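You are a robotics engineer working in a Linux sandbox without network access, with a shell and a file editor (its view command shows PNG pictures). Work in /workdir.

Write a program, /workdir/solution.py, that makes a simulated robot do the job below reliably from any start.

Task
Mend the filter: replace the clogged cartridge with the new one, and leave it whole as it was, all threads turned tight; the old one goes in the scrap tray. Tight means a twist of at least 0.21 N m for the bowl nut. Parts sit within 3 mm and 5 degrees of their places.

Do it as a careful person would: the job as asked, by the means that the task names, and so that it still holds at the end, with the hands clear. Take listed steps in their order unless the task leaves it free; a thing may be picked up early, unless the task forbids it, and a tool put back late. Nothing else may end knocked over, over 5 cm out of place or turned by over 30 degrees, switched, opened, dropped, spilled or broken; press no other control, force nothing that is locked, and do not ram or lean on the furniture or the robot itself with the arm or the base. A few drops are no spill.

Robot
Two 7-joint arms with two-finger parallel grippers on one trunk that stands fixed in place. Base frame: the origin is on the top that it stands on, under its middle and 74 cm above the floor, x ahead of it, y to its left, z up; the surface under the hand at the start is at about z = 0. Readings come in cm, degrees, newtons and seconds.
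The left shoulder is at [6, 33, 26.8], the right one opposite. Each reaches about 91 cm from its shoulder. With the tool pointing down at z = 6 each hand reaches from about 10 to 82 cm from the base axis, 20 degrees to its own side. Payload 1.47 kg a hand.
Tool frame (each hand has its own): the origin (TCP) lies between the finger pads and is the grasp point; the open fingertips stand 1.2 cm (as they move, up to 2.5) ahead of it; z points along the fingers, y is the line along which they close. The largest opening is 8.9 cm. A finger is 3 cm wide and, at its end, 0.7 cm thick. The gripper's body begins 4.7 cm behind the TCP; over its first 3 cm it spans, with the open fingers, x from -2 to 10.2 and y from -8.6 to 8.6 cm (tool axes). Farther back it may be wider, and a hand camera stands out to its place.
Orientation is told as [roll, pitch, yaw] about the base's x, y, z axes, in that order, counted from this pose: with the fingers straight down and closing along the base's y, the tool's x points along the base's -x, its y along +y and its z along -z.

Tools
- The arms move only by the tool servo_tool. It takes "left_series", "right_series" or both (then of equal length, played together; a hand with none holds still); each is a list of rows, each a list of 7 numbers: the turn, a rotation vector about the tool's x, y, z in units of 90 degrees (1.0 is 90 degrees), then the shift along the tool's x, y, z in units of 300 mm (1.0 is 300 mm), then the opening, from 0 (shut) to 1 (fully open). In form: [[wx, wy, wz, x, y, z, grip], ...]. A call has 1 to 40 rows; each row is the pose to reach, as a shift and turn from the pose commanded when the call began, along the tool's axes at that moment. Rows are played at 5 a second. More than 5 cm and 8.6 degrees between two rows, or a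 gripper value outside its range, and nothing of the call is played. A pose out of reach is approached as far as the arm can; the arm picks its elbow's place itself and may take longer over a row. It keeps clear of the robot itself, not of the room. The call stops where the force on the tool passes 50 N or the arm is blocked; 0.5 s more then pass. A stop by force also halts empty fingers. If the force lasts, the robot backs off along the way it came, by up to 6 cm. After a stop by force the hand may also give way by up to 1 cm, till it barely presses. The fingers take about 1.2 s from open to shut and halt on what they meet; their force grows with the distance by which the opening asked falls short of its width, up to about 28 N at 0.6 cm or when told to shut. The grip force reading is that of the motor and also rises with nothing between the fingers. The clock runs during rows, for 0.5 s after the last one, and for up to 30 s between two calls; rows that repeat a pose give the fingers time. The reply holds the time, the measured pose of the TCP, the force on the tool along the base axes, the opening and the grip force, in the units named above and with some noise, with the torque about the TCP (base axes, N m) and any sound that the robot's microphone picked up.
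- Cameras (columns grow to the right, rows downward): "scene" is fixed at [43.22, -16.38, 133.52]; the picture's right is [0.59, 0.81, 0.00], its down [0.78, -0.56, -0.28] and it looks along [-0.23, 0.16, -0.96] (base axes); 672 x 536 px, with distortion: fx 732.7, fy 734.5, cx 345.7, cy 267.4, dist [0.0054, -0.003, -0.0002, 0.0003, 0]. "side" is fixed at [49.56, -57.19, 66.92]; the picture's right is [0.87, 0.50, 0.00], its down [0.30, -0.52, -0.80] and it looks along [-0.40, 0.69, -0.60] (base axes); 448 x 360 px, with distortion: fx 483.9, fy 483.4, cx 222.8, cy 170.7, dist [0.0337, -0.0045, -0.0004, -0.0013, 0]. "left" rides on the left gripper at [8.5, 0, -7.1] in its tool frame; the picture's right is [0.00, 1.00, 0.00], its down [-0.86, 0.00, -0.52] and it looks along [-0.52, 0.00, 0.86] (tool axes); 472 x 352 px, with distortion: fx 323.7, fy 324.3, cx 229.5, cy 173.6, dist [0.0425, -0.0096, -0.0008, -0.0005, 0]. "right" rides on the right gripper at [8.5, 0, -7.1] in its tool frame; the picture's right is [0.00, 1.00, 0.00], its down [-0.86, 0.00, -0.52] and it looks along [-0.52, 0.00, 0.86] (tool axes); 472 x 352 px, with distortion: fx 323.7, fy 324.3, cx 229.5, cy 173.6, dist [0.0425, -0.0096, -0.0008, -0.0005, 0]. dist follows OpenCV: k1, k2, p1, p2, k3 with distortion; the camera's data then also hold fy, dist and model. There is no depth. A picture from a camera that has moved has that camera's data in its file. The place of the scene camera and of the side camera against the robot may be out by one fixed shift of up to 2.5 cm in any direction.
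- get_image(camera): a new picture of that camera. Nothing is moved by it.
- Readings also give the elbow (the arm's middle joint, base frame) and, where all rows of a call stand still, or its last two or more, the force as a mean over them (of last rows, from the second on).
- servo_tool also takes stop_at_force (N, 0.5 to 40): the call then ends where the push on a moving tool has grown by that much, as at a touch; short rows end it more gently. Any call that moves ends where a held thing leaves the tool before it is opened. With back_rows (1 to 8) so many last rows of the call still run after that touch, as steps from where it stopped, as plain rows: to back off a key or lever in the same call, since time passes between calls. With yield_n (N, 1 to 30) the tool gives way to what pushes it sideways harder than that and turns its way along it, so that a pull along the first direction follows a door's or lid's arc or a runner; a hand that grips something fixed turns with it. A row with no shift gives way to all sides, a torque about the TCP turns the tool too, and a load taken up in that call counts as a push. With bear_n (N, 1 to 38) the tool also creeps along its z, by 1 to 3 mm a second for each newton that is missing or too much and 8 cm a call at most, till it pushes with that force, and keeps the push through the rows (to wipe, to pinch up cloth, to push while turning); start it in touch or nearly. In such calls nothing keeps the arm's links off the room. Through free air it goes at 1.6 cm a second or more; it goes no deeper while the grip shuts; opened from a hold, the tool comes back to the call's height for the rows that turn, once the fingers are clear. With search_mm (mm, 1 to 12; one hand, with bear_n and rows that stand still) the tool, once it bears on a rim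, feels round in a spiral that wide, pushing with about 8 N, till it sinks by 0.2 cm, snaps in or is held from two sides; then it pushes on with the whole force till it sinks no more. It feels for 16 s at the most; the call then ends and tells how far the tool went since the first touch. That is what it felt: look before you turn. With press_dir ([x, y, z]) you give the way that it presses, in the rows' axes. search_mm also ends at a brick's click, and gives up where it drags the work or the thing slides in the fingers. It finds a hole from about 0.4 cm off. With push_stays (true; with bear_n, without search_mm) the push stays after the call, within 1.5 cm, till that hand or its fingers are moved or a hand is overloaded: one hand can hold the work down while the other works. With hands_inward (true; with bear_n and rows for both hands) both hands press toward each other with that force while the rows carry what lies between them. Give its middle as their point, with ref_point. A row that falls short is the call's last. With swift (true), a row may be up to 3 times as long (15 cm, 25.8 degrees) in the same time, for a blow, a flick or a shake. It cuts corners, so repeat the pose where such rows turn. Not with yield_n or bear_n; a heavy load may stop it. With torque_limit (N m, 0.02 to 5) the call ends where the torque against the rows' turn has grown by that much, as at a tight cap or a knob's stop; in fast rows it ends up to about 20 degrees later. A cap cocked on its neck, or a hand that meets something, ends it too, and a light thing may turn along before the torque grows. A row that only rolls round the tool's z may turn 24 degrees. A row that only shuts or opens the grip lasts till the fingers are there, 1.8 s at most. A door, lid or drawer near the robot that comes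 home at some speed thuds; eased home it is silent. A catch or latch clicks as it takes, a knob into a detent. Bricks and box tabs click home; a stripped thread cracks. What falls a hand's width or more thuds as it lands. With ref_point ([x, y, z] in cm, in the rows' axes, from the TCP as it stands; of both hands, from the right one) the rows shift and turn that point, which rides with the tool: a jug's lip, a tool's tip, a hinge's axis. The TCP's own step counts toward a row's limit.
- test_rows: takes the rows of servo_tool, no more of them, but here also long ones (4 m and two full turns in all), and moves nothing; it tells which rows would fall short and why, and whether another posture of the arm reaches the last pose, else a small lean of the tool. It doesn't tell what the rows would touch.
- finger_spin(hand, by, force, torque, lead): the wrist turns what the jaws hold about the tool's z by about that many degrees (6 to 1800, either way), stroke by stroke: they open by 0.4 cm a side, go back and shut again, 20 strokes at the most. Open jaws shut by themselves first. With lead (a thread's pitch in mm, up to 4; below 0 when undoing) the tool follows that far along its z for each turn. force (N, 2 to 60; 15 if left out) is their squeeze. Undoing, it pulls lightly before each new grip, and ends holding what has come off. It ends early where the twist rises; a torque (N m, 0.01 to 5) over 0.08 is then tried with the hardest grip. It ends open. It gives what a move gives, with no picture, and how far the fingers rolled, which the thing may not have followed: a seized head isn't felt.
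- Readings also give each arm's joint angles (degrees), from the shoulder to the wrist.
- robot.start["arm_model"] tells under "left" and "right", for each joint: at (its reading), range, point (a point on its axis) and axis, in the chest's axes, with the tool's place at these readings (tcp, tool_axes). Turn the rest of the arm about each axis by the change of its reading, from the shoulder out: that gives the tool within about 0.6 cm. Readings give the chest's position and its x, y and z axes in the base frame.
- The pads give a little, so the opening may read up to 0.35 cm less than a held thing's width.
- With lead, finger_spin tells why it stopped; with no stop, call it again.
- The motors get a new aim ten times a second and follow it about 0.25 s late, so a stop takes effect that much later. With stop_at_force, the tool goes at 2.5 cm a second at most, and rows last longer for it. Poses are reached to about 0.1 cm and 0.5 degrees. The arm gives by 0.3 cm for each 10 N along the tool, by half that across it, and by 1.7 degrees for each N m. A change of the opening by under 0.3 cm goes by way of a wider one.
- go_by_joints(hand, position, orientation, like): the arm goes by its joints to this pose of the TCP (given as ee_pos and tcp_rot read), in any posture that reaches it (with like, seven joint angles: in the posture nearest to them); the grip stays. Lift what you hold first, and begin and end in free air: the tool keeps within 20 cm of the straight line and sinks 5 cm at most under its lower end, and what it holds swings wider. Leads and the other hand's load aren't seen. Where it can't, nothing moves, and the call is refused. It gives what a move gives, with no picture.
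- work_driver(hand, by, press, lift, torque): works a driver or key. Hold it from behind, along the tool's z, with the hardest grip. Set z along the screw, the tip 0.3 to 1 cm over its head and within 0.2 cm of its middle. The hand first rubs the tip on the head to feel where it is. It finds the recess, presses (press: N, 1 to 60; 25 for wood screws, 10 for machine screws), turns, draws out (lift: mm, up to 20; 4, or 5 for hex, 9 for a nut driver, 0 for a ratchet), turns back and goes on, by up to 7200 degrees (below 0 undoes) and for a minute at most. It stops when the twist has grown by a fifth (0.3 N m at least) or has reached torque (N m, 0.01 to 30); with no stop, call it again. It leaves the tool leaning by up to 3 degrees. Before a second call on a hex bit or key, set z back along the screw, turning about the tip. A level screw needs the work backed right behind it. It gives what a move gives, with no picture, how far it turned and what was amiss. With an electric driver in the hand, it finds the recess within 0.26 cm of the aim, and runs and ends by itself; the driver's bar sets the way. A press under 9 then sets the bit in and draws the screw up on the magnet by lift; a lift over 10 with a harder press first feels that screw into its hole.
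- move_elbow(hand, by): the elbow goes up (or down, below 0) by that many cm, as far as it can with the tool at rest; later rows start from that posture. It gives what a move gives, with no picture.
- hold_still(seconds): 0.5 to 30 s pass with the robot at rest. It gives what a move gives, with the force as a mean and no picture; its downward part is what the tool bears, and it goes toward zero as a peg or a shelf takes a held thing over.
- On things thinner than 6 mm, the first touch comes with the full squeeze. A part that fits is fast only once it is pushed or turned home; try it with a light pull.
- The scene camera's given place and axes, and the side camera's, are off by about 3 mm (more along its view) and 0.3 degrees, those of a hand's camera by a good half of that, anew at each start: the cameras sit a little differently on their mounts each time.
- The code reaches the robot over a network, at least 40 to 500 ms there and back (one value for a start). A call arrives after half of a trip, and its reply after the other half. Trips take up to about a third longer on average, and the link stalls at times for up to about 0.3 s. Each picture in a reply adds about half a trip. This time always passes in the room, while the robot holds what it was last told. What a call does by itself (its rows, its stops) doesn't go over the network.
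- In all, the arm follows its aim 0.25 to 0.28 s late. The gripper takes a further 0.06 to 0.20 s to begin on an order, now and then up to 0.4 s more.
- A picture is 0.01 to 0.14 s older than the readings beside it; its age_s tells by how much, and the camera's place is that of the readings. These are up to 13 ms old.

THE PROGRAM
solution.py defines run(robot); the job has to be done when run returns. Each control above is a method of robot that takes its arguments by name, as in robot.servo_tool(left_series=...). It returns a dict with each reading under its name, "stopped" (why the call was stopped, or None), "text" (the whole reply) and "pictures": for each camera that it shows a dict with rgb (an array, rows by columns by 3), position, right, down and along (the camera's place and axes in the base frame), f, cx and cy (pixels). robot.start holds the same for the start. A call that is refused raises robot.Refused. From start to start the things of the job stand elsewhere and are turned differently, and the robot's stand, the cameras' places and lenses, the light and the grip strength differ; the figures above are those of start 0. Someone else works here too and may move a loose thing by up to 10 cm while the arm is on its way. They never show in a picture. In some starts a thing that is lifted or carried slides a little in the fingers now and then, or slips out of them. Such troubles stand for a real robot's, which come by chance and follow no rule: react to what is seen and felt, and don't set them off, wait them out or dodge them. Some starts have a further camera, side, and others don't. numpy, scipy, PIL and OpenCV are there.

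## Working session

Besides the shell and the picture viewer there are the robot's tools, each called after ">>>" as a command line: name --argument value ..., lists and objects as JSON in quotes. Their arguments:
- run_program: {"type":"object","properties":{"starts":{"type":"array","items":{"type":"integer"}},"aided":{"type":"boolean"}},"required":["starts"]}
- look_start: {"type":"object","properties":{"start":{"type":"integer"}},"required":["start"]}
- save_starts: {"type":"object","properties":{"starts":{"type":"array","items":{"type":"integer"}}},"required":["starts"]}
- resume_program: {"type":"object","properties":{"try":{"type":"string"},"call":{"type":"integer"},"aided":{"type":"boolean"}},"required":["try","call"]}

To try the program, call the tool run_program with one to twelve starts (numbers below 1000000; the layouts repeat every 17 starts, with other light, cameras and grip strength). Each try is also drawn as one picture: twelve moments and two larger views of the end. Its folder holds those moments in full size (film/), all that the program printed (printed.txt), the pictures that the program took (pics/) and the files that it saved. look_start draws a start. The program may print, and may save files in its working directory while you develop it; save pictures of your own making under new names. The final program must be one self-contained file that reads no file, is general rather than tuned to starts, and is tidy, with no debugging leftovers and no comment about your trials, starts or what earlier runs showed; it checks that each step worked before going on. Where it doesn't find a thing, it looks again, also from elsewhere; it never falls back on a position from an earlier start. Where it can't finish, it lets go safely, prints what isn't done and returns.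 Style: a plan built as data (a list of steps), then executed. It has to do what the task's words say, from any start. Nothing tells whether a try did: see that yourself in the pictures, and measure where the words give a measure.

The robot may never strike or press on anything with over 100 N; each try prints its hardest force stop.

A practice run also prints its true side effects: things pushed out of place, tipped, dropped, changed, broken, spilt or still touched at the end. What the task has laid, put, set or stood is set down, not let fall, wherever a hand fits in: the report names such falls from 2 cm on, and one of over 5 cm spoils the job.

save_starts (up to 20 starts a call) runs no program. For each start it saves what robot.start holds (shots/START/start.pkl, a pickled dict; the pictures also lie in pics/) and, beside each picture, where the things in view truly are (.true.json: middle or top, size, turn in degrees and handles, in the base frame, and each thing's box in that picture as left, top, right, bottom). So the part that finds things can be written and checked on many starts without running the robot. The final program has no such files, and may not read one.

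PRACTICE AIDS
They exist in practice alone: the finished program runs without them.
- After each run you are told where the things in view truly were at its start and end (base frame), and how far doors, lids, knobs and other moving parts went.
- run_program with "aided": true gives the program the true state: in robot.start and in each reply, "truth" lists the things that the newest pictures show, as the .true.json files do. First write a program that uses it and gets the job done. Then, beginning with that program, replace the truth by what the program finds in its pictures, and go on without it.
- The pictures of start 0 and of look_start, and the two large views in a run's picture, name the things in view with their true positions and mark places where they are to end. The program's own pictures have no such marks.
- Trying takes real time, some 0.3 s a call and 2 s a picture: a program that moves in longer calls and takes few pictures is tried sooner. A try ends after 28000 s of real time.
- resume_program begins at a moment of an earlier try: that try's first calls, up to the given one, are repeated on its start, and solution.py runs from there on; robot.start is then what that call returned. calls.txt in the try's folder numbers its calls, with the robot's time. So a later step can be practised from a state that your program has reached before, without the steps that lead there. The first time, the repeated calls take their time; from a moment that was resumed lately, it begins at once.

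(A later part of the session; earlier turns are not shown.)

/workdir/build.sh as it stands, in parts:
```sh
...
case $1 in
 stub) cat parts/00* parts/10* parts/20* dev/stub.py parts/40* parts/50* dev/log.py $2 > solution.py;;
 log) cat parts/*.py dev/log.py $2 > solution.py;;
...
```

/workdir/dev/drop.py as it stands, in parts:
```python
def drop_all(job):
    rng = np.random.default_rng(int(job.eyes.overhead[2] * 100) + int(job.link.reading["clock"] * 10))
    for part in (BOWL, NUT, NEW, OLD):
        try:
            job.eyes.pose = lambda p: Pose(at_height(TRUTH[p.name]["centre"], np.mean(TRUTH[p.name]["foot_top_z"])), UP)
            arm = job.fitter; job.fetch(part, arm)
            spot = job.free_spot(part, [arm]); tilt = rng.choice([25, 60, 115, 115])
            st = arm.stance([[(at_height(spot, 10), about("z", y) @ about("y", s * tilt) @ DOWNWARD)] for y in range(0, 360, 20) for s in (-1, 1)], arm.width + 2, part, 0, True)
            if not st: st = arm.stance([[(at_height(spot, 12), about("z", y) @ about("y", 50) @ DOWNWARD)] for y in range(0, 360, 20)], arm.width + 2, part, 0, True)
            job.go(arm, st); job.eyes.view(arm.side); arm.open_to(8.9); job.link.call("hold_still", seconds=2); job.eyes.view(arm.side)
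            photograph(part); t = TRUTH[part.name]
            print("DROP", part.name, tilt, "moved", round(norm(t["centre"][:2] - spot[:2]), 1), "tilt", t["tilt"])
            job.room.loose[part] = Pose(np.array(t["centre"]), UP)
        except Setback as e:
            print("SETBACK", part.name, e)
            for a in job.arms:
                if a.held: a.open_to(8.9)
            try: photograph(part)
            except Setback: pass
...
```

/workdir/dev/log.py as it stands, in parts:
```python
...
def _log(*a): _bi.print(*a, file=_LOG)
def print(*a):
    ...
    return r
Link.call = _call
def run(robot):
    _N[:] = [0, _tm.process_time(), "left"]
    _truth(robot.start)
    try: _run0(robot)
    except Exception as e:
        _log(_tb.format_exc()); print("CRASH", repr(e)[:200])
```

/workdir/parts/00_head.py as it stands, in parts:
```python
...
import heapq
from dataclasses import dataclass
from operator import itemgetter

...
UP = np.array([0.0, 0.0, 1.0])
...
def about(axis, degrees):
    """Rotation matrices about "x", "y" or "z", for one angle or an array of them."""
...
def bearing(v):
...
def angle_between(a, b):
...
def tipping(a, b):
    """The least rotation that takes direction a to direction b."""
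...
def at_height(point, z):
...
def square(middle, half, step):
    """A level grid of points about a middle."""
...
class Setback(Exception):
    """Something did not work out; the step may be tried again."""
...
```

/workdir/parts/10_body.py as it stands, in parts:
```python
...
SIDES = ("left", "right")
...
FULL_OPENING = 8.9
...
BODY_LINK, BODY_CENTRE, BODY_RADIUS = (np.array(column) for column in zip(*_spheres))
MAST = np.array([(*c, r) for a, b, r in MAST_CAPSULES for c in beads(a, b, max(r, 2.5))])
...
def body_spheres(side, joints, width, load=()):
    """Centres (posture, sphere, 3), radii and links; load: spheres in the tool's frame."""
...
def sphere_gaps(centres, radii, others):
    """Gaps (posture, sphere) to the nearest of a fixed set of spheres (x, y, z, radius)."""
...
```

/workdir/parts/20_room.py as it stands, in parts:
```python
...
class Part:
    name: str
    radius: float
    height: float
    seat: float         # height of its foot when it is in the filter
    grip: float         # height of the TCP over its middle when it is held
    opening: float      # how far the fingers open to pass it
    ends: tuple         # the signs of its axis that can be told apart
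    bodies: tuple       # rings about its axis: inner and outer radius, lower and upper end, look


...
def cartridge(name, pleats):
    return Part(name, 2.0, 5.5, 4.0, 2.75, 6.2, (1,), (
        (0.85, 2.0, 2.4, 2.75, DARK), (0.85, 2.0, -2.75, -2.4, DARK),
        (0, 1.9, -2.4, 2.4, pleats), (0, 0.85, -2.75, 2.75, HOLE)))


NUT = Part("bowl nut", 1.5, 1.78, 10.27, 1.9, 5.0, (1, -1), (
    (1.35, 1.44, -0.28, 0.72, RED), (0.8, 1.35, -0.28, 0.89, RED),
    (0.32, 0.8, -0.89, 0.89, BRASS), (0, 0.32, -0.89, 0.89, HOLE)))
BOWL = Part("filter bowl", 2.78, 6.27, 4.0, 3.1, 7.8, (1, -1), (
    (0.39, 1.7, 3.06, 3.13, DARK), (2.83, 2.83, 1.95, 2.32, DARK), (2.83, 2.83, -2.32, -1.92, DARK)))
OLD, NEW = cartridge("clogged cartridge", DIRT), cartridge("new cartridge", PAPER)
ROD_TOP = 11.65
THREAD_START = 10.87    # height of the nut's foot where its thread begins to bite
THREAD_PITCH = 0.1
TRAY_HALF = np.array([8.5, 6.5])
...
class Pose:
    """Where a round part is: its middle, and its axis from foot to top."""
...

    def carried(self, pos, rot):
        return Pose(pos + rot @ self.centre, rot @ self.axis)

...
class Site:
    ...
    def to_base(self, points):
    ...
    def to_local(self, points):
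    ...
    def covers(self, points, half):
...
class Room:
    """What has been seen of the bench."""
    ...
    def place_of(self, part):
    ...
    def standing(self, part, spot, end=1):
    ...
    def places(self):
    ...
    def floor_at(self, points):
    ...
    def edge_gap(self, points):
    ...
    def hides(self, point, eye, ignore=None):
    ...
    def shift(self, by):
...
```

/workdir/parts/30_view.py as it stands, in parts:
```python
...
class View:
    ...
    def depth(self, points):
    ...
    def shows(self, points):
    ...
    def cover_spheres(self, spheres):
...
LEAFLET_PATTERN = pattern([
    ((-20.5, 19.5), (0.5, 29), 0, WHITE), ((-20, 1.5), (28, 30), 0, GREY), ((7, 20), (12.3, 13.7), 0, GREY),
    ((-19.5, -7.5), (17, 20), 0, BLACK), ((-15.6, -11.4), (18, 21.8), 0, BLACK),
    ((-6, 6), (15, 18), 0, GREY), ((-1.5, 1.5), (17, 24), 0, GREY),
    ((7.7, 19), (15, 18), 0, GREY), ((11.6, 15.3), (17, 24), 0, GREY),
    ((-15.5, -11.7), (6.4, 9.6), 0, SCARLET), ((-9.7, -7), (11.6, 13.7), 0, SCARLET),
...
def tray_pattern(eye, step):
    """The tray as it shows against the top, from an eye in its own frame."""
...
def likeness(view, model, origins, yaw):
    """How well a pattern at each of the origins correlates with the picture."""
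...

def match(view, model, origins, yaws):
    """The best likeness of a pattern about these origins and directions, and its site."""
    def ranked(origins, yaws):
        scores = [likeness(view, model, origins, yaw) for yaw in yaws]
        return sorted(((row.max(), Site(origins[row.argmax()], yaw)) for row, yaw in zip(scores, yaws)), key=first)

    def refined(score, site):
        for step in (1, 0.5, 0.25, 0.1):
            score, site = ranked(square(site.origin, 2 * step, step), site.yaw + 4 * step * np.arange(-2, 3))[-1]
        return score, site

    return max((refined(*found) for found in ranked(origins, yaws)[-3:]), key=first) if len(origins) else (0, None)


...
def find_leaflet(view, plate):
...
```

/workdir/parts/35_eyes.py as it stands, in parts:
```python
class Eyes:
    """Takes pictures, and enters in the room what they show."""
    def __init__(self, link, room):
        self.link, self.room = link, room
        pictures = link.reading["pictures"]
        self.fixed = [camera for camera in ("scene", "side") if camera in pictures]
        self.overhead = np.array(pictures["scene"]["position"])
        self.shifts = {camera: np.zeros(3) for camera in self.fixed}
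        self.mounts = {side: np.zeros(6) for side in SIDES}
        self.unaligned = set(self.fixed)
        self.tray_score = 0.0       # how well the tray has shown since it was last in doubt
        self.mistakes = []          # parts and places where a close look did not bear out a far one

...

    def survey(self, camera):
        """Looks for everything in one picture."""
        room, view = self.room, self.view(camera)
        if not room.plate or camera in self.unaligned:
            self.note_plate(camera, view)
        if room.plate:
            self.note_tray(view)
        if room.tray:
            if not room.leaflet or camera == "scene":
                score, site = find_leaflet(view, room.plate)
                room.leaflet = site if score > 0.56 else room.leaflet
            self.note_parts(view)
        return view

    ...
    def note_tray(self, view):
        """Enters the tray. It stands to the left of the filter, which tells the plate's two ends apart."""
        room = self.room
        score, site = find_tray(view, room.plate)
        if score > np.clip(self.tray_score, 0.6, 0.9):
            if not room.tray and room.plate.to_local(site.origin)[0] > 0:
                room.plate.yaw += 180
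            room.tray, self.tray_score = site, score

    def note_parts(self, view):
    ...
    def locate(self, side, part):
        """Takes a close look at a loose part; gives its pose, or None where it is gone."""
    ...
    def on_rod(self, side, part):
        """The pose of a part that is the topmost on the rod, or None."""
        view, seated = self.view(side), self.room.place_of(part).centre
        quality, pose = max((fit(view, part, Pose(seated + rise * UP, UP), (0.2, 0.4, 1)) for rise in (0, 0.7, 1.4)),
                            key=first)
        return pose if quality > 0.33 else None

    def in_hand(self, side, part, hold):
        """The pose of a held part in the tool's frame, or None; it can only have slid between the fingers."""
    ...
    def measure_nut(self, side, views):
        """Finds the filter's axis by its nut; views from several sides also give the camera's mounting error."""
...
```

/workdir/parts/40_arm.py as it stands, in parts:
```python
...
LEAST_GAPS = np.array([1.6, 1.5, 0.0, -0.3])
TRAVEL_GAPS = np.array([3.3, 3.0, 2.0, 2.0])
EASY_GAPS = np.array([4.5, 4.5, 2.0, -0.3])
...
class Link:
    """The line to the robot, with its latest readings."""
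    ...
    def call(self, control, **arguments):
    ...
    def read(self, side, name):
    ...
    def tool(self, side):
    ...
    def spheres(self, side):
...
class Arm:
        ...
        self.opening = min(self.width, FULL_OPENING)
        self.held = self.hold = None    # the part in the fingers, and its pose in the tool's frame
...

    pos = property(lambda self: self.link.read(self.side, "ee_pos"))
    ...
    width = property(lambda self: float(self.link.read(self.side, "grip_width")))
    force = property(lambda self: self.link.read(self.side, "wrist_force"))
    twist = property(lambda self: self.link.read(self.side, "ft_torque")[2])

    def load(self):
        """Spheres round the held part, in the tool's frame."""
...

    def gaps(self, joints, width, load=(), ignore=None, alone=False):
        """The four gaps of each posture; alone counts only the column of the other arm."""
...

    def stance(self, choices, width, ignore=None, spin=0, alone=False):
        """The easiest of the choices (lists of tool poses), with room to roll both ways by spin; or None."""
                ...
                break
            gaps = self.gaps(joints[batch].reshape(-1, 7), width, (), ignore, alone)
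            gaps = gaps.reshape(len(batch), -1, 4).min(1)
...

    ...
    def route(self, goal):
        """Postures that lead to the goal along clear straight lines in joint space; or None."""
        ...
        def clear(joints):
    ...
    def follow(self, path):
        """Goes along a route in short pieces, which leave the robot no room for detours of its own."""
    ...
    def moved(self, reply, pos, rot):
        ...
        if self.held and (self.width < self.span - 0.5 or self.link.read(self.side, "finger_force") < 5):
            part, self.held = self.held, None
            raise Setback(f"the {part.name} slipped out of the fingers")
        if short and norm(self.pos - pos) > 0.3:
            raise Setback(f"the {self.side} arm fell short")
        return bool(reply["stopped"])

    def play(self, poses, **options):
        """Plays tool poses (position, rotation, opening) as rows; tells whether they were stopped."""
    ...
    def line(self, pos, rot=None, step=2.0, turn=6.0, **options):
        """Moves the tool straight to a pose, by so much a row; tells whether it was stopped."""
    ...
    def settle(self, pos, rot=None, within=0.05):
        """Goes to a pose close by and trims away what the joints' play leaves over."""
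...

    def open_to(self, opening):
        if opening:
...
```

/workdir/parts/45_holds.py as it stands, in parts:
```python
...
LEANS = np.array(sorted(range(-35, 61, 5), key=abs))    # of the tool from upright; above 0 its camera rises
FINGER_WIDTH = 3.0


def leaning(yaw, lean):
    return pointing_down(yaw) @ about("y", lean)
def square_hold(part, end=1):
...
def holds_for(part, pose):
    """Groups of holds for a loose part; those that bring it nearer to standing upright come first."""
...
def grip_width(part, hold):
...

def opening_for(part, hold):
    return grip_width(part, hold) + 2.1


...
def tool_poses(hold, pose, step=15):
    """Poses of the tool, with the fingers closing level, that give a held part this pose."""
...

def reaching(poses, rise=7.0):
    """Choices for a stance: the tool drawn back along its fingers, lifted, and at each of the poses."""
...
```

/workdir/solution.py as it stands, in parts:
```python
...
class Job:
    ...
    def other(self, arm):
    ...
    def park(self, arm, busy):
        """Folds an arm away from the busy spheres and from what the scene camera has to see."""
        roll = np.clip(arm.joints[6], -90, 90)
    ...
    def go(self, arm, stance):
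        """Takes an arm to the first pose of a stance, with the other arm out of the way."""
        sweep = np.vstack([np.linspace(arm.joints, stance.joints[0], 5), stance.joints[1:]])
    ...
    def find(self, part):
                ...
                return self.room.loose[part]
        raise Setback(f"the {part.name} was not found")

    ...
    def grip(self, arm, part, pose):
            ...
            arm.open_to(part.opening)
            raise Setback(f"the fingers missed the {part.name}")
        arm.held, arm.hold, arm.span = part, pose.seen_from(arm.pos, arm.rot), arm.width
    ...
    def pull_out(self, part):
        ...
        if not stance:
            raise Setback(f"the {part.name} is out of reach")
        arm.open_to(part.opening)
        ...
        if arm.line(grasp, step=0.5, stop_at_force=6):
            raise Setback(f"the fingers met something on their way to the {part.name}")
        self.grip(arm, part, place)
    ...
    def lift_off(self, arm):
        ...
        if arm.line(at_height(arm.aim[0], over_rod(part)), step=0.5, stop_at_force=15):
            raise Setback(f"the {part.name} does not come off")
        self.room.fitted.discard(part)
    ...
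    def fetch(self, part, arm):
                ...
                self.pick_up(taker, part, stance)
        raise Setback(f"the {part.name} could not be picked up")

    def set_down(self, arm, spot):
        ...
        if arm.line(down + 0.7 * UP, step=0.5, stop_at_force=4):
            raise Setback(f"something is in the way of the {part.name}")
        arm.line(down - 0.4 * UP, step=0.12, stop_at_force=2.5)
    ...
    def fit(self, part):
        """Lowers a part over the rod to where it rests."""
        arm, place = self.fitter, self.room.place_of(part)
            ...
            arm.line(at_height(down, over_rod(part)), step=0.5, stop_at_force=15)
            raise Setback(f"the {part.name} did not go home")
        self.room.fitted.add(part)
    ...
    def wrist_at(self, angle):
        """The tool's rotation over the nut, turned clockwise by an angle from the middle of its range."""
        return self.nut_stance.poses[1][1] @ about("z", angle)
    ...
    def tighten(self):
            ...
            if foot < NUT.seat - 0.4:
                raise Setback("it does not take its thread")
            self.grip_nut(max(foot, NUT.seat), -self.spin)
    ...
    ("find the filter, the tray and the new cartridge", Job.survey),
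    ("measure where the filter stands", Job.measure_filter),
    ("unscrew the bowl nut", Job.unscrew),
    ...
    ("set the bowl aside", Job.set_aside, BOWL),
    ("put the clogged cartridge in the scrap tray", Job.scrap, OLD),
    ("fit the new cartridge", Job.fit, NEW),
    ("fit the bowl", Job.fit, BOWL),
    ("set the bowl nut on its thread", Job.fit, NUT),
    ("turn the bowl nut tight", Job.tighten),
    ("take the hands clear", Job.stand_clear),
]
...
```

```bash
cd /workdir && cp -r parts parts_old1 && python3 - <<'E'
import re
def sub(f,a,b,n=1):
    s=open(f).read();assert s.count(a)>=1,(f,a);open(f,'w').write(s.replace(a,b) if n==0 else s.replace(a,b,n))
f='parts/20_room.py'
sub(f,"    opening: float      # how far the fingers open to pass it\n","")
sub(f,"2.75, 6.2, (1,)","2.75, (1,)");sub(f,"1.9, 5.0, (1, -1)","1.9, (1, -1)");sub(f,"3.1, 7.8, (1, -1)","3.1, (1, -1)")
f='parts/40_arm.py'
sub(f,"TRAVEL_GAPS = np.array([3.3, 3.0, 2.0, 2.0])","TRAVEL_GAPS = np.array([3.3, 3.0, 2.0, 7.0])")
sub(f,"""    force = property(lambda self: self.link.read(self.side, "wrist_force"))
    twist = property(lambda self: self.link.read(self.side, "ft_torque")[2])
""",'''
    def twist(self):
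        """The torque about the upright, in N m, from several readings."""
        return np.median([self.link.call("hold_still", seconds=0.5)[f"{self.side}_ft_torque"][2] for _ in range(5)])
''')
sub(f,"def stance(self, choices, width, ignore=None, spin=0, alone=False):","def stance(self, choices, width, ignore=None, spin=0):")
sub(f,'''or None."""
        joints = np.concatenate([np.stack''','''or None."""
        if not choices:
            return None
        joints = np.concatenate([np.stack''')
sub(f,"width, (), ignore, alone)","width, (), ignore, alone=True)")
sub(f,"""            part, self.held = self.held, None
""","""            part, self.held = self.held, None
            self.room.fitted.discard(part)
            self.room.lost[part] = self.pos + self.rot @ self.hold.centre
""")
f='parts/35_eyes.py'
sub(f,"        self.tray_score = 0.0       # how well the tray has shown since it was last in doubt\n","")
sub(f,"self.mistakes = []          #","self.mistakes = []      #")
sub(f,'''    def survey(self, camera):
        """Looks for everything in one picture."""
        room, view = self.room, self.view(camera)
''','''    def survey(self, camera, load=()):
        """Looks for everything in one picture; load: spheres round what the camera's hand holds."""
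        room, view = self.room, self.view(camera)
        for *centre, radius in load:
            pos, rot = self.link.tool(camera)
            view.cover_spheres(np.array([[*(pos + rot @ centre), 1.25 * radius]]))
''')
sub(f,'''            if not room.leaflet or camera == "scene":
                score, site = find_leaflet(view, room.plate)
                room.leaflet = site if score > 0.56 else room.leaflet
''','''            if not room.leaflet or camera == "scene":
                self.note_leaflet(view)
''')
sub(f,'''        if score > np.clip(self.tray_score, 0.6, 0.9):
            if not room.tray and room.plate.to_local(site.origin)[0] > 0:
                room.plate.yaw += 180
            room.tray, self.tray_score = site, score
''','''        known = room.tray and likeness_at(view, tray_pattern(room.tray.to_local(view.origin), 0.5), room.tray)
        if score > max(0.6, (known or 0) + 0.04):
            if not room.tray and room.plate.to_local(site.origin)[0] > 0:
                room.plate.yaw += 180
            room.tray = site

    def note_leaflet(self, view):
        room = self.room
        known = likeness_at(view, LEAFLET_PATTERN, room.leaflet) if room.leaflet else 0
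        if known < 0.56:
            score, site = find_leaflet(view, room.plate)
            if score > 0.56 and norm(site.origin - (room.leaflet or site).origin) < 12:
                room.leaflet = site
''')
f='parts/30_view.py'
sub(f,'''def match(view, model''','''def likeness_at(view, model, site):
    return likeness(view, model, site.origin[None], site.yaw)[0]


def match(view, model''')
f='parts/45_holds.py'
sub(f,'''def opening_for(part, hold):
    return grip_width(part, hold) + 2.1
''','''def opening_for(part, hold=None):
    return grip_width(part, hold or square_hold(part)) + 2.1
''')
s=open(f).read();s=s[:s.index('def reaching')]+'''def reaching(poses):
    """Choices for a stance that takes a part: drawn back along the fingers, lifted, and at one of the poses."""
    return [[(pos - HOVER * rot[:, 2], rot), (pos + HOVER * UP, rot), (pos, rot)] for pos, rot in poses]


def lowering(poses):
    """Choices for a stance that puts a part down: lifted, drawn back, and at one of the poses."""
    return [[lifted, back, at] for back, lifted, at in reaching(poses)]


def over_rod(part):
    """The TCP's height where a held part is well clear of the rod."""
    return ROD_TOP + 2.5 + part.height / 2 + part.grip


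def along_rod(part, hold, place):
    """Choices for a stance at the filter: clear of the rod, and with the part in its place."""
    return [[(at_height(pos, over_rod(part)), rot), (pos, rot)] for pos, rot in tool_poses(hold, place, 10)]


def looking_at(point, distance):
    """Choices for a stance in which the hand's camera looks down at a point."""
    rots = [leaning(yaw, lean) for yaw in range(0, 360, 20) for lean in (0, 30 if distance > 25 else -15)]
    return [[(point - rot @ (CAMERA + distance * CAMERA_VIEW), rot)] for rot in rots]


'''
s=s.replace("FINGER_WIDTH = 3.0\n","FINGER_WIDTH = 3.0\nHOVER = 7.0\nCAMERA, CAMERA_VIEW = np.array([8.5, 0, -7.1]), np.array([-0.52, 0, 0.86])\n")
open(f,'w').write(s)
E
cat > parts/50_job.py <<'E'
# ---------------------------------------------------------------- the job

FOLDS = [(-45, 120), (-30, 90), (-30, 120), (-15, 90)]      # joints 2 and 4 of a waiting arm
TIGHT, SNUG = 0.21, 0.30    # N m: the least twist that is asked for, and the twist that is aimed at


class Job:
    def __init__(self, robot):
        self.link, self.room = Link(robot), Room()
        self.eyes = Eyes(self.link, self.room)
        self.arms = [Arm(self.link, self.room, side) for side in SIDES]
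        self.fitter = self.nut_stance = None    # the arm that works at the filter, and how it stands over the nut
        self.spin = 0                           # how far its wrist can roll there, each way

    def holder(self, part):
        return next((arm for arm in self.arms if arm.held == part), None)

    # ---- getting about

    def sight_line(self, place, radius):
        return np.c_[np.linspace(place, self.eyes.overhead, 30), np.linspace(radius, 1, 30)]

    def park(self, arm, busy):
        """Folds an arm away from the busy spheres and from what the scene camera has to see."""
        roll = np.clip(arm.joints[6], -90, 90)
        options = np.array([arm.joints] + [[q1, q2, 0, q4, 0, 180 - q2 - q4, roll]
                                           for q1 in range(-165, 166, 15) for q2, q4 in FOLDS])
        centres, radii, links = body_spheres(arm.side, options, arm.width)
        centres, radii = centres[:, links >= 2], radii[links >= 2]
        crowding = np.maximum(12 - sphere_gaps(centres, radii, busy).min(1), 0)
        cost = 0.1 * crowding ** 2 + 0.5 * crowding + norm(options - arm.joints, axis=1) / 150
        for place in self.room.places():
            cost += np.clip(-sphere_gaps(centres, radii, self.sight_line(place, 7)).min(1) / 4, 0, 1.5)
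        cost[1:] += 1 + 100 * (arm.gaps(options[1:], arm.width) < TRAVEL_GAPS + 1.5).any(1)
        cost[0] += 6 * (arm.pos[2] < 25)
        for k in np.argsort(cost)[:4]:
            if path := arm.route(options[k]) if k else [arm.joints]:
                return arm.follow(path)

    def go(self, arm, stance):
        """Takes an arm to the first pose of a stance, with the other arm out of the way."""
        if not stance:
            raise Setback(f"the {arm.side} arm cannot reach there")
        sweep = np.vstack([np.linspace(arm.joints, stance.joints[0], 5), stance.joints[1:]])
        centres, radii, _ = body_spheres(arm.side, sweep, FULL_OPENING)
        self.park(self.arms[arm is self.arms[0]], np.c_[centres.reshape(-1, 3), np.tile(radii, len(sweep))])
        path = arm.route(stance.joints[0])
        if not path:
            raise Setback(f"there is no clear way for the {arm.side} arm")
        arm.follow(path)

    def off_axis(self, point):
        return norm((point - self.room.plate.origin)[:2]) if self.room.plate else np.inf

    def back_off(self):
        """Lets things come to rest after a setback, and raises the hands that are low."""
        self.link.call("hold_still", seconds=2)
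        for arm in self.arms:
            if arm.held in self.room.fitted:
                arm.open_to(opening_for(arm.held))
            height = over_rod(BOWL) if self.off_axis(arm.pos) < 5 else BOWL.height + HOVER
            if arm.pos[2] < height - 0.5:
                arm.line(at_height(arm.aim[0], height), step=0.8, stop_at_force=15)

    def let_go(self):
        """Sets down whatever the hands still hold, and takes them clear."""
        for arm in self.arms:
            with suppress(Setback):
                if arm.held:
                    self.lay_by(arm, [arm])
            with suppress(Setback):
                if arm.held:
                    arm.line(at_height(arm.aim[0], 2.5), step=0.4, stop_at_force=3)
                    arm.open_to(FULL_OPENING)
        with suppress(Setback):
            self.back_off()
            self.stand_clear()

    def stand_clear(self):
        for arm in self.arms:
            if self.room.plate:
                self.park(arm, np.array([[*self.room.plate.origin, 15]]))

    # ---- looking

    def look_at(self, point, distance, part=None):
        """Turns a hand's camera on a point; gives that hand's side, or None."""
        choices = [[(pos, rot)] for (pos, rot), in looking_at(point, distance)
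                   if not self.room.hides(point, pos + rot @ CAMERA, part)]
        options = [(stance.cost, arm, stance) for arm in self.arms
                   if not arm.held and (stance := arm.stance(choices, FULL_OPENING))]
        if not options:
            return None
        _, arm, stance = min(options, key=first)
        self.go(arm, stance)
        arm.open_to(FULL_OPENING)
        return arm.side

    def search(self, found, near, sweeps=16):
        """Looks till found() holds: with all cameras, with the arms folded away, then from place to place."""
        room = self.room
        spots = square(at_height(near, 2), 66, 3)
        odds = np.exp(-norm(spots - near, axis=1) / 15)
        if room.tray:
            odds *= (room.edge_gap(spots) > 0) & (room.gaps(spots) > 0)

        def cameras():
            yield from self.eyes.fixed + [arm.side for arm in self.arms if not arm.held]
            for arm in self.arms:
                self.park(arm, self.sight_line(near, 10))
            yield from self.eyes.fixed
            for _ in range(sweeps):
                spot = spots[odds.argmax()]
                odds[norm(spots - spot, axis=1) < 5] *= 0.4
                if side := self.look_at(spot, 32 if room.leaflet else 50):
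                    yield side

        for camera in cameras():
            view = self.eyes.survey(camera)
            if found():
                return True
            for k in np.flatnonzero(view.shows(spots) & (odds > 0.05 * odds.max())):
                if not room.hides(spots[k], view.origin):
                    odds[k] *= 0.15 if view.depth(spots[k]) < 45 else 0.5
        return False

    def find_filter(self):
        room, near = self.room, self.eyes.middle
        if not (self.search(lambda: room.leaflet, near, 0) or self.search(lambda: room.tray, near)):
            raise Setback("they were not seen")

    def find(self, part):
        """Makes sure where a part is that no hand holds: on the rod, or on the bench."""
        room = self.room
        if part not in (*room.fitted, *room.loose, *room.lost):
            room.lost[part] = room.plate.origin
        elif part in room.lost and self.off_axis(room.lost[part]) < 3 and self.look_on_rod(part):
            room.fitted.add(part)
            del room.lost[part]
        for _ in range(5):
            if part in room.lost and not self.search(lambda: part in room.loose, room.lost[part]):
                break
            if part in room.fitted or not room.loose[part].rough:
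                return
            side = self.look_at(room.loose[part].centre, 19, part)
            if not side or self.eyes.locate(side, part):
                return
        raise Setback(f"the {part.name} was not found")

    def choose_fitter(self):
        room, options = self.room, []
        for arm in self.arms:
            errands = [self.best_grasp(NEW, room.loose[NEW], [arm])[0], self.best_put(arm, OLD, self.tray_rests())[0]]
            for spin in (75, 45):
                stance = arm.stance(along_rod(NUT, square_hold(NUT), room.place_of(NUT)), FULL_OPENING, NUT, spin)
                if stance:
                    options.append((stance.cost + np.minimum(errands, 5).mean() - spin / 20, arm, stance, spin))
        if not options:
            raise Setback("no arm reaches the filter")
        _, self.fitter, self.nut_stance, self.spin = min(options, key=first)

    def measure_filter(self):
        """Finds the filter's axis with the camera of the arm that will work there: roughly, then from all round."""
        for turns, heights in (([0], [4]), ([-1, 0, 1], [1, 4])):
            self.choose_fitter()
            arm, grasp, views = self.fitter, self.nut_stance.poses[-1][0], []
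            self.go(arm, self.nut_stance)
            arm.open_to(FULL_OPENING)
            for turn, height in product(turns, heights):
                arm.line(grasp + height * UP, self.wrist_at(turn * self.spin))
                arm.shift(0)
                views.append(self.eyes.view(arm.side))
            self.eyes.measure_nut(arm.side, views)

    def go_over_rod(self, part):
        arm = self.fitter
        if part == NUT:
            return self.go(arm, self.nut_stance)
        choices = along_rod(part, square_hold(part), self.room.place_of(part))
        self.go(arm, arm.stance(choices, opening_for(part), part))

    def look_on_rod(self, part):
        self.go_over_rod(part)
        self.fitter.open_to(opening_for(part))
        return self.eyes.on_rod(self.fitter.side, part)

    # ---- taking

    def best_grasp(self, part, pose, takers):
        """The cost, arm, hold and stance of the best way to take a loose part; by one of the takers if it can be."""
        best = np.inf, None, None, None
        ways = [pose] if pose.end or len(part.ends) > 1 else [pose, Pose(pose.centre, -pose.axis)]
        for rank, holds in enumerate(holds_for(part, pose)):
            for arm, hold in product(sorted(self.arms, key=lambda arm: arm not in takers), holds):
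                detour = 20 * rank + 10 * (arm not in takers)
                if detour < best[0]:
                    choices = reaching([found for way in ways for found in tool_poses(hold, way)])
                    if stance := arm.stance(choices, opening_for(part, hold), part):
                        best = min(best, (stance.cost + detour, arm, hold, stance), key=first)
        return best

    def grip(self, arm, part, hold):
        arm.open_to(0)
        if not -0.45 < arm.width - grip_width(part, hold) < 0.25:
            arm.open_to(opening_for(part, hold))
            raise Setback(f"the fingers missed the {part.name}")
        arm.held, arm.hold, arm.span = part, hold, arm.width
        self.room.loose.pop(part, None)

    def check_hold(self, arm):
        arm.hold = self.eyes.in_hand(arm.side, arm.held, arm.hold) or arm.hold

    def pick_up(self, part, takers):
        """Takes a loose part; leaves off where it is no longer as it was seen."""
        planned = self.room.loose[part]
        _, arm, hold, stance = self.best_grasp(part, planned, takers)
        if not arm:
            raise Setback(f"the {part.name} is out of reach")
        arm.open_to(opening_for(part, hold))
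        self.go(arm, stance)
        for distance in (3.2, 0):
            pose = self.eyes.locate(arm.side, part)
            if not pose or not pose.resembles(planned, part):
                arm.line(*stance.poses[0])
                return
            rot = about("z", pose.turn_from(planned)) @ stance.poses[0][1]
            pos = pose.centre - rot @ (hold.centre + distance * UP)
            if arm.line(pos, rot, step=0.5, stop_at_force=5) and norm(arm.pos - pos) > 0.4:
                raise Setback(f"the fingers met something on their way to the {part.name}")
        self.grip(arm, part, hold)
        if arm.shift(HOVER * UP, step=0.5, stop_at_force=15):
            raise Setback(f"the {part.name} caught on something")
        self.check_hold(arm)

    def take_off(self, part):
        """Takes the topmost part off the rod."""
        arm, room = self.fitter, self.room
        pose = self.look_on_rod(part) or room.place_of(part)
        foot = max(pose.centre[2] - part.height / 2, part.seat)
        grasp = room.place_of(part).centre + (foot - part.seat + part.grip) * UP
        if arm.line(grasp, step=0.5, stop_at_force=6):
            raise Setback(f"the fingers met something on their way to the {part.name}")
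        if part == NUT:
            self.unscrew(foot)
        else:
            self.grip(arm, part, square_hold(part))
        if arm.line(at_height(arm.aim[0], over_rod(part)), step=0.5, stop_at_force=15):
            arm.line(grasp, step=0.3, stop_at_force=4)
            raise Setback(f"the {part.name} does not come off")
        room.fitted.remove(part)
        self.check_hold(arm)

    def fetch(self, part, takers, suits=is_square):
        """Gets a part into the hand of one of the takers, laying it by and taking it anew till the hold suits."""
        for _ in range(16):
            arm = self.holder(part)
            if arm in takers and suits(arm.hold):
                return arm
            if arm:
                self.lay_by(arm, takers)
                continue
            self.find(part)
            if part in self.room.fitted:
                self.take_off(part)
            else:
                self.pick_up(part, takers)
        raise Setback(f"the {part.name} could not be picked up")

    # ---- putting down

    def best_put(self, arm, part, rests, takers=()):
        """The cost, rest and stance of the best way to put a part down; if takers are named, for one of them."""
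        best = np.inf, None, None
        hold = arm.hold if arm.held == part else square_hold(part)
        for cost, rest in sorted(rests, key=first):
            if cost + 1 + bool(takers) > best[0]:
                break
            if stance := arm.stance(lowering(tool_poses(hold, rest)), opening_for(part, hold), part):
                cost += stance.cost + (self.best_grasp(part, rest, takers)[0] if takers else 0)
                best = min(best, (cost, rest, stance), key=first)
        return best

    def bare_spots(self, part):
        """Bare places near the filter, each with a cost."""
        room, spots = self.room, []
        grid = square(room.plate.origin, 40, 2)
        feet = np.vstack([self.link.spheres(side)[:(BODY_LINK < 2).sum()] for side in SIDES] + [MAST])
        space = np.minimum.reduce([room.gaps(grid + 2 * UP), room.edge_gap(grid) - 4,
                                   sphere_gaps(grid[None], 0, feet)[0] - 2])
        cost = norm(grid - room.plate.origin, axis=1) / 6 + 0.15 * np.maximum(11 - space, 0) ** 2
        cost[(space < part.radius + 2.5) | (room.floor_at(grid) > 0)] = np.inf
        while cost.min() < np.inf and len(spots) < 30:
            spots.append((cost.min(), grid[cost.argmin()]))
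            cost[norm(grid - spots[-1][1], axis=1) < 6] = np.inf
        return spots

    def tray_rests(self):
        room = self.room
        spots = [(norm(offset), room.tray.to_base(offset)) for offset in product((0, -3.5, 3.5), (0, -1.5, 1.5), [0])]
        return [(cost, room.standing(OLD, spot)) for cost, spot in spots] + [
            (cost + 5, room.lying(OLD, spot, room.tray.yaw + yaw)) for cost, spot in spots for yaw in range(0, 360, 45)]

    def set_down(self, arm, rest):
        """Lowers the held part from over its rest till it touches, and lets go."""
        part = arm.held
        self.check_hold(arm)
        pos, rot = arm.pose_for(rest)
        arm.line(pos + HOVER * UP, rot)
        if arm.line(pos + 0.7 * UP, step=0.5, stop_at_force=4):
            raise Setback(f"something is in the way of the {part.name}")
        arm.line(pos - 0.5 * UP, step=0.12, stop_at_force=2.5)
        self.room.loose[part] = rest
        arm.open_to(opening_for(part, arm.hold))
        arm.shift(-HOVER * rot[:, 2], step=1.2)
        self.eyes.locate(arm.side, part)

    def lay_by(self, arm, takers):
        """Sets the held part on a bare place that the takers reach, as near to upright as its hold allows."""
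        part, room = arm.held, self.room
        self.eyes.survey("scene")
        spots = self.bare_spots(part)
        upright, inverted = ([(cost, room.standing(part, spot, end)) for cost, spot in spots] for end in (1, -1))
        lying = [(cost, room.lying(part, spot, yaw)) for cost, spot in spots for yaw in range(0, 360, 30)]
        for rests in (upright, lying, inverted):
            _, rest, stance = self.best_put(arm, part, rests, takers)
            if rest:
                self.go(arm, stance)
                return self.set_down(arm, rest)
        raise Setback(f"there is no free place for the {part.name}")

    def set_aside(self, part):
        for _ in range(3):
            if not self.holder(part):
                self.find(part)
                if part in self.room.loose:
                    return
                self.take_off(part)
            self.lay_by(self.fitter, [self.fitter])
        raise Setback("it does not stay on the bench")

    def scrap(self, part):
        room = self.room
        for _ in range(5):
            self.eyes.survey("scene")
            if not self.holder(part):
                self.find(part)
                if part in room.loose and room.tray.covers(room.loose[part].centre, TRAY_HALF - 0.5):
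                    return
            costs = [self.best_put(arm, part, self.tray_rests())[0] for arm in self.arms]
            arm = self.fetch(part, [arm for arm, cost in zip(self.arms, costs) if cost <= min(costs) + 8], bool)
            _, rest, stance = self.best_put(arm, part, self.tray_rests())
            self.go(arm, stance)
            self.eyes.survey(arm.side, arm.load())
            if room.tray.covers(rest.centre, TRAY_HALF - 3.5):
                self.set_down(arm, rest)
                self.eyes.survey(arm.side)
        raise Setback("it is not in the tray")

    def fit(self, part):
        """Lowers a part over the rod to where it rests."""
        arm, room = self.fetch(part, [self.fitter]), self.room
        foot = THREAD_START if part == NUT else part.seat
        rest = Pose(at_height(room.plate.origin, foot + part.height / 2), UP)

        def is_home():
            return arm.pos[2] < arm.pose_for(rest)[0][2] + 0.3

        self.go_over_rod(part)
        for clearance in (2, 0.5):
            self.check_hold(arm)
            pos, rot = arm.pose_for(rest)
            arm.settle(pos + (ROD_TOP + clearance - foot) * UP, rot)
        for _ in range(3):
            if not arm.line(at_height(arm.aim[0], min(arm.aim[0][2], pos[2] + 2)), step=0.4, stop_at_force=4):
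                arm.line(at_height(arm.aim[0], pos[2] - 0.5), step=0.12, stop_at_force=3)
            if not is_home():
                self.check_hold(arm)
            if is_home():
                break
            arm.feel_in()
        else:
            raise Setback(f"the {part.name} did not go home")
        room.fitted.add(part)
        arm.open_to(opening_for(part))
        arm.line(at_height(arm.aim[0], ROD_TOP + 5), step=1.2)
        if not self.eyes.on_rod(arm.side, part):
            raise Setback(f"the {part.name} does not show on the rod")

    # ---- the thread

    def wrist_at(self, angle):
        """The tool's rotation over the nut, turned clockwise by an angle from the middle of its range."""
        return self.nut_stance.poses[-1][1] @ about("z", angle)

    def wrist_angle(self):
        return Rotation.from_matrix(self.wrist_at(0).T @ self.fitter.aim[1]).as_rotvec(degrees=True)[2]

    def grip_nut(self, foot, angle):
        arm = self.fitter
        arm.open_to(opening_for(NUT))
        arm.line(arm.aim[0], arm.aim[1] @ about("z", angle - self.wrist_angle()), turn=22)
        arm.settle(at_height(self.room.plate.origin, foot + NUT.height / 2 + NUT.grip), self.wrist_at(angle))
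        self.grip(arm, NUT, square_hold(NUT))

    def unscrew(self, foot):
        """Turns the nut up its thread, stroke by stroke, till a light pull lifts it."""
        arm, rise = self.fitter, THREAD_PITCH * self.spin / 180
        for _ in range(int(1 / rise)):
            self.grip_nut(foot, self.spin)
            arm.line(arm.aim[0] + rise * UP, self.wrist_at(-self.spin), turn=22)
            foot = min(foot + rise, THREAD_START)
            if not arm.shift(0.5 * UP, step=0.12, stop_at_force=3):
                return
        raise Setback("the bowl nut does not come off its thread")

    def tighten(self):
        """Turns the nut down its thread, stroke by stroke, till it meets the bowl and is drawn tight."""
        arm, sink = self.fitter, THREAD_PITCH * self.spin / 180
        if NUT not in self.room.fitted:
            self.fit(NUT)
        pose = self.look_on_rod(NUT)
        foot = np.clip(pose.centre[2] - NUT.height / 2, NUT.seat, THREAD_START) if pose else THREAD_START
        for _ in range(int(1 / sink)):
            self.grip_nut(foot, -self.spin)
            foot = max(foot - sink, NUT.seat)
            met = arm.line(arm.aim[0] - sink * UP, self.wrist_at(self.spin), turn=12, torque_limit=0.12)
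            if met and self.draw_tight(foot):
                break
        else:
            self.take_off(NUT)
            raise Setback("it does not take its thread")
        arm.open_to(opening_for(NUT))
        arm.line(at_height(arm.aim[0], over_rod(NUT)), step=1)
        pose = self.eyes.on_rod(arm.side, NUT)
        if not pose or pose.centre[2] > self.room.place_of(NUT).centre[2] + 0.3:
            raise Setback("it does not sit on the bowl")

    def draw_tight(self, foot):
        """Turns the nut on by a few degrees at a time; tells whether its twist came to what is asked."""
        arm, peak = self.fitter, 0.0
        self.grip_nut(foot, (self.wrist_angle() + self.spin) % 30 - self.spin)
        for step in range(18):
            arm.line(arm.aim[0], self.wrist_at(self.wrist_angle() + 3))
            twist = arm.twist()
            slipping, peak = twist < peak - 0.03, max(peak, twist)
            if peak > SNUG or (slipping and peak > TIGHT + 0.02) or (step > 7 and twist < 0.06):
                break
        if peak > TIGHT + 0.02:
            print(f"The bowl nut took a twist of {peak:.2f} N m.")
        return peak > TIGHT + 0.02


PLAN = [
    ("find the filter and the scrap tray", Job.find_filter),
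    ("find the new cartridge", Job.find, NEW),
    ("measure where the filter stands", Job.measure_filter),
    ("unscrew the bowl nut and set it aside", Job.set_aside, NUT),
    ("lift off the bowl and set it aside", Job.set_aside, BOWL),
    ("put the clogged cartridge in the scrap tray", Job.scrap, OLD),
    ("fit the new cartridge", Job.fit, NEW),
    ("fit the bowl", Job.fit, BOWL),
    ("set the bowl nut on its thread", Job.fit, NUT),
    ("turn the bowl nut tight", Job.tighten),
    ("take the hands clear", Job.stand_clear),
]


def carry_out(job, title, action, *arguments):
    """Tries one step of the plan a few times; tells whether it worked."""
    for _ in range(6):
        try:
            action(job, *arguments)
            return True
        except Setback as setback:
            print(f"Trying to {title}: {setback}.")
        with suppress(Setback):
            job.back_off()
    return False


def run(robot):
    job = Job(robot)
    for done, step in enumerate(PLAN):
        if not carry_out(job, *step):
            job.let_go()
            print("Not done:", "; ".join(map(first, PLAN[done:])))
            return
    print("The filter is mended, and the clogged cartridge is in the scrap tray.")
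E
python3 - <<'E'
def sub(f,a,b,n=1):
    s=open(f).read();assert s.count(a)>=1,(f,a);open(f,'w').write(s.replace(a,b) if n==0 else s.replace(a,b,n))
sub('parts/00_head.py',"from dataclasses import dataclass\n","from contextlib import suppress\nfrom dataclasses import dataclass\nfrom itertools import product\n")
sub('parts/20_room.py',"    def carried(self",'''    def turn_from(self, other):
        """By how much a lying part is turned on the bench, whichever end is ahead."""
        return 0.0 if self.end else (bearing(self.axis) - bearing(other.axis) + 90) % 180 - 90

    def resembles(self, other, part):
        signs = [1] if len(part.ends) > 1 else [1, -1]
        turned = min(angle_between(sign * self.axis, other.axis) for sign in signs)
        return turned < 12 and norm(self.centre - other.centre) < 1.2

    def carried(self''')
sub('parts/35_eyes.py','''        self.shifts =''','''        along = np.array(pictures["scene"]["along"])
        self.middle = self.overhead - along * self.overhead[2] / along[2]
        self.shifts =''')
sub('parts/40_arm.py','''    def gaps(self, joints''','''    def pose_for(self, rest):
        """The tool's pose, turned the least from its aim, that gives the held part this pose."""
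        rot = self.aim[1]
        rot = tipping(rot @ self.hold.axis, rest.axis) @ rot
        return rest.centre - rot @ self.hold.centre, rot

    def gaps(self, joints''')
sub('parts/40_arm.py','''    def open_to(self''','''    def feel_in(self):
        """Lets a held part that stands on the rod's tip feel round for its hole."""
        self.play([(*self.aim, self.opening)] * 3, search_mm=4, bear_n=6)
        self.aim = self.pos, self.aim[1]

    def open_to(self''')
s=open('dev/log.py').read()
s=s.replace("Link.call = _call\n",'''Link.call = _call
def _trace(cls, name):
    f = getattr(cls, name)
    def g(self, *a, **k):
        r = f(self, *a, **k)
        sh = lambda x: x.name[:7] if isinstance(x, Part) else x.side if isinstance(x, Arm) else f"{x.centre}{x.axis}{'r' * x.rough}" if isinstance(x, Pose) else f"{x.origin[:2]}y{x.yaw:.0f}" if isinstance(x, Site) else f"{x:.1f}" if isinstance(x, float) else "" if isinstance(x, (View, Stance)) else "(" + " ".join(map(sh, x[:4])) + ")" if isinstance(x, (list, tuple)) else str(x)
        if name == "survey": _log("   survey", a[0], *map(sh, (self.room.plate, self.room.tray, self.room.leaflet, *self.room.loose.items())))
        elif name == "measure_nut": _log("   nut", self.room.plate.origin, self.mounts[a[0]])
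        else: _log("  ", name, *map(sh, a[:2]), "->", sh(r))
        return r
    setattr(cls, name, g)
for _n in "survey measure_nut locate on_rod in_hand".split(): _trace(Eyes, _n)
_trace(Arm, "twist")
_carry0 = carry_out
def carry_out(job, title, *a):
    _log("STEP", title); return _carry0(job, title, *a)
''')
open('dev/log.py','w').write(s)
E
./build.sh final; ./build.sh log
```

```text
unused local hand postures
unused local x solids
unused local y solids
unused local z solids
unused local stride edge_maps
unused local width view
unused local room best_about
unused local reach load
unused local pos play
unused local rot play
unused local roll park
unused local choices look_at
unused local room tray_rests
unused local end genexpr
unused ['beads'] ['run']
long []
1719 solution.py
1785 solution.py
```

>>> run_program --starts '[5,4]' --aided true

```text
start 5: the program ran to its end; ended at 868 s after 607 calls; force stops 0; side effects: none; picture: runs/021_start5/film.png
truly, at the start (base frame, cm): new cartridge middle [44.2, 18.0, 2.8], turned -141.0 degrees; filter bowl middle [45.0, 11.0, 7.2], turned 180.0 degrees; bowl nut middle [45.0, 11.0, 11.2], turned 180.0 degrees; clogged cartridge middle [45.0, 11.0, 6.8], turned 180.0 degrees; scrap top [67.0, 10.0, 0.4], turned 180.0 degrees; vacuum filter leaflet middle [56.5, -16.7, 13.3], turned 164.0 degrees
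truly, at the end (base frame, cm): new cartridge middle [45.0, 11.0, 6.8], turned -166.0 degrees; filter bowl middle [45.0, 11.1, 7.2], turned -155.0 degrees; bowl nut middle [45.0, 11.0, 11.2], turned 94.0 degrees; clogged cartridge middle [67.2, 10.1, 3.2], turned -150.0 degrees; scrap top [67.0, 10.0, 0.4], turned 180.0 degrees
The bowl nut took a twist of 0.28 N m.
The filter is mended, and the clogged cartridge is in the scrap tray.

start 4: the program ran to its end; ended at 1365 s after 878 calls; force stops 0; side effects: none; picture: runs/021_start4/film.png
truly, at the start (base frame, cm): new cartridge middle [20.5, -46.8, 2.8], turned -43.0 degrees; filter bowl middle [24.0, -30.0, 7.2], turned -90.0 degrees; bowl nut middle [24.0, -30.0, 11.2], turned -90.0 degrees; clogged cartridge middle [24.0, -30.0, 6.8], turned -90.0 degrees; scrap top [25.0, -8.0, 0.4], turned -90.0 degrees; vacuum filter leaflet middle [51.0, -42.7, 13.3], turned -79.0 degrees; scrap tray middle [25.0, -8.0, 1.8], turned -90.0 degrees
truly, at the end (base frame, cm): new cartridge middle [24.1, -30.0, 6.8], turned 146.0 degrees; filter bowl middle [24.1, -30.0, 7.2], turned -80.0 degrees; bowl nut middle [24.0, -30.0, 11.2], turned -127.0 degrees; clogged cartridge middle [25.0, -8.1, 3.2], turned -85.0 degrees; scrap top [25.0, -8.0, 0.4], turned -90.0 degrees
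The bowl nut took a twist of 0.27 N m.
The filter is mended, and the clogged cartridge is in the scrap tray.
```

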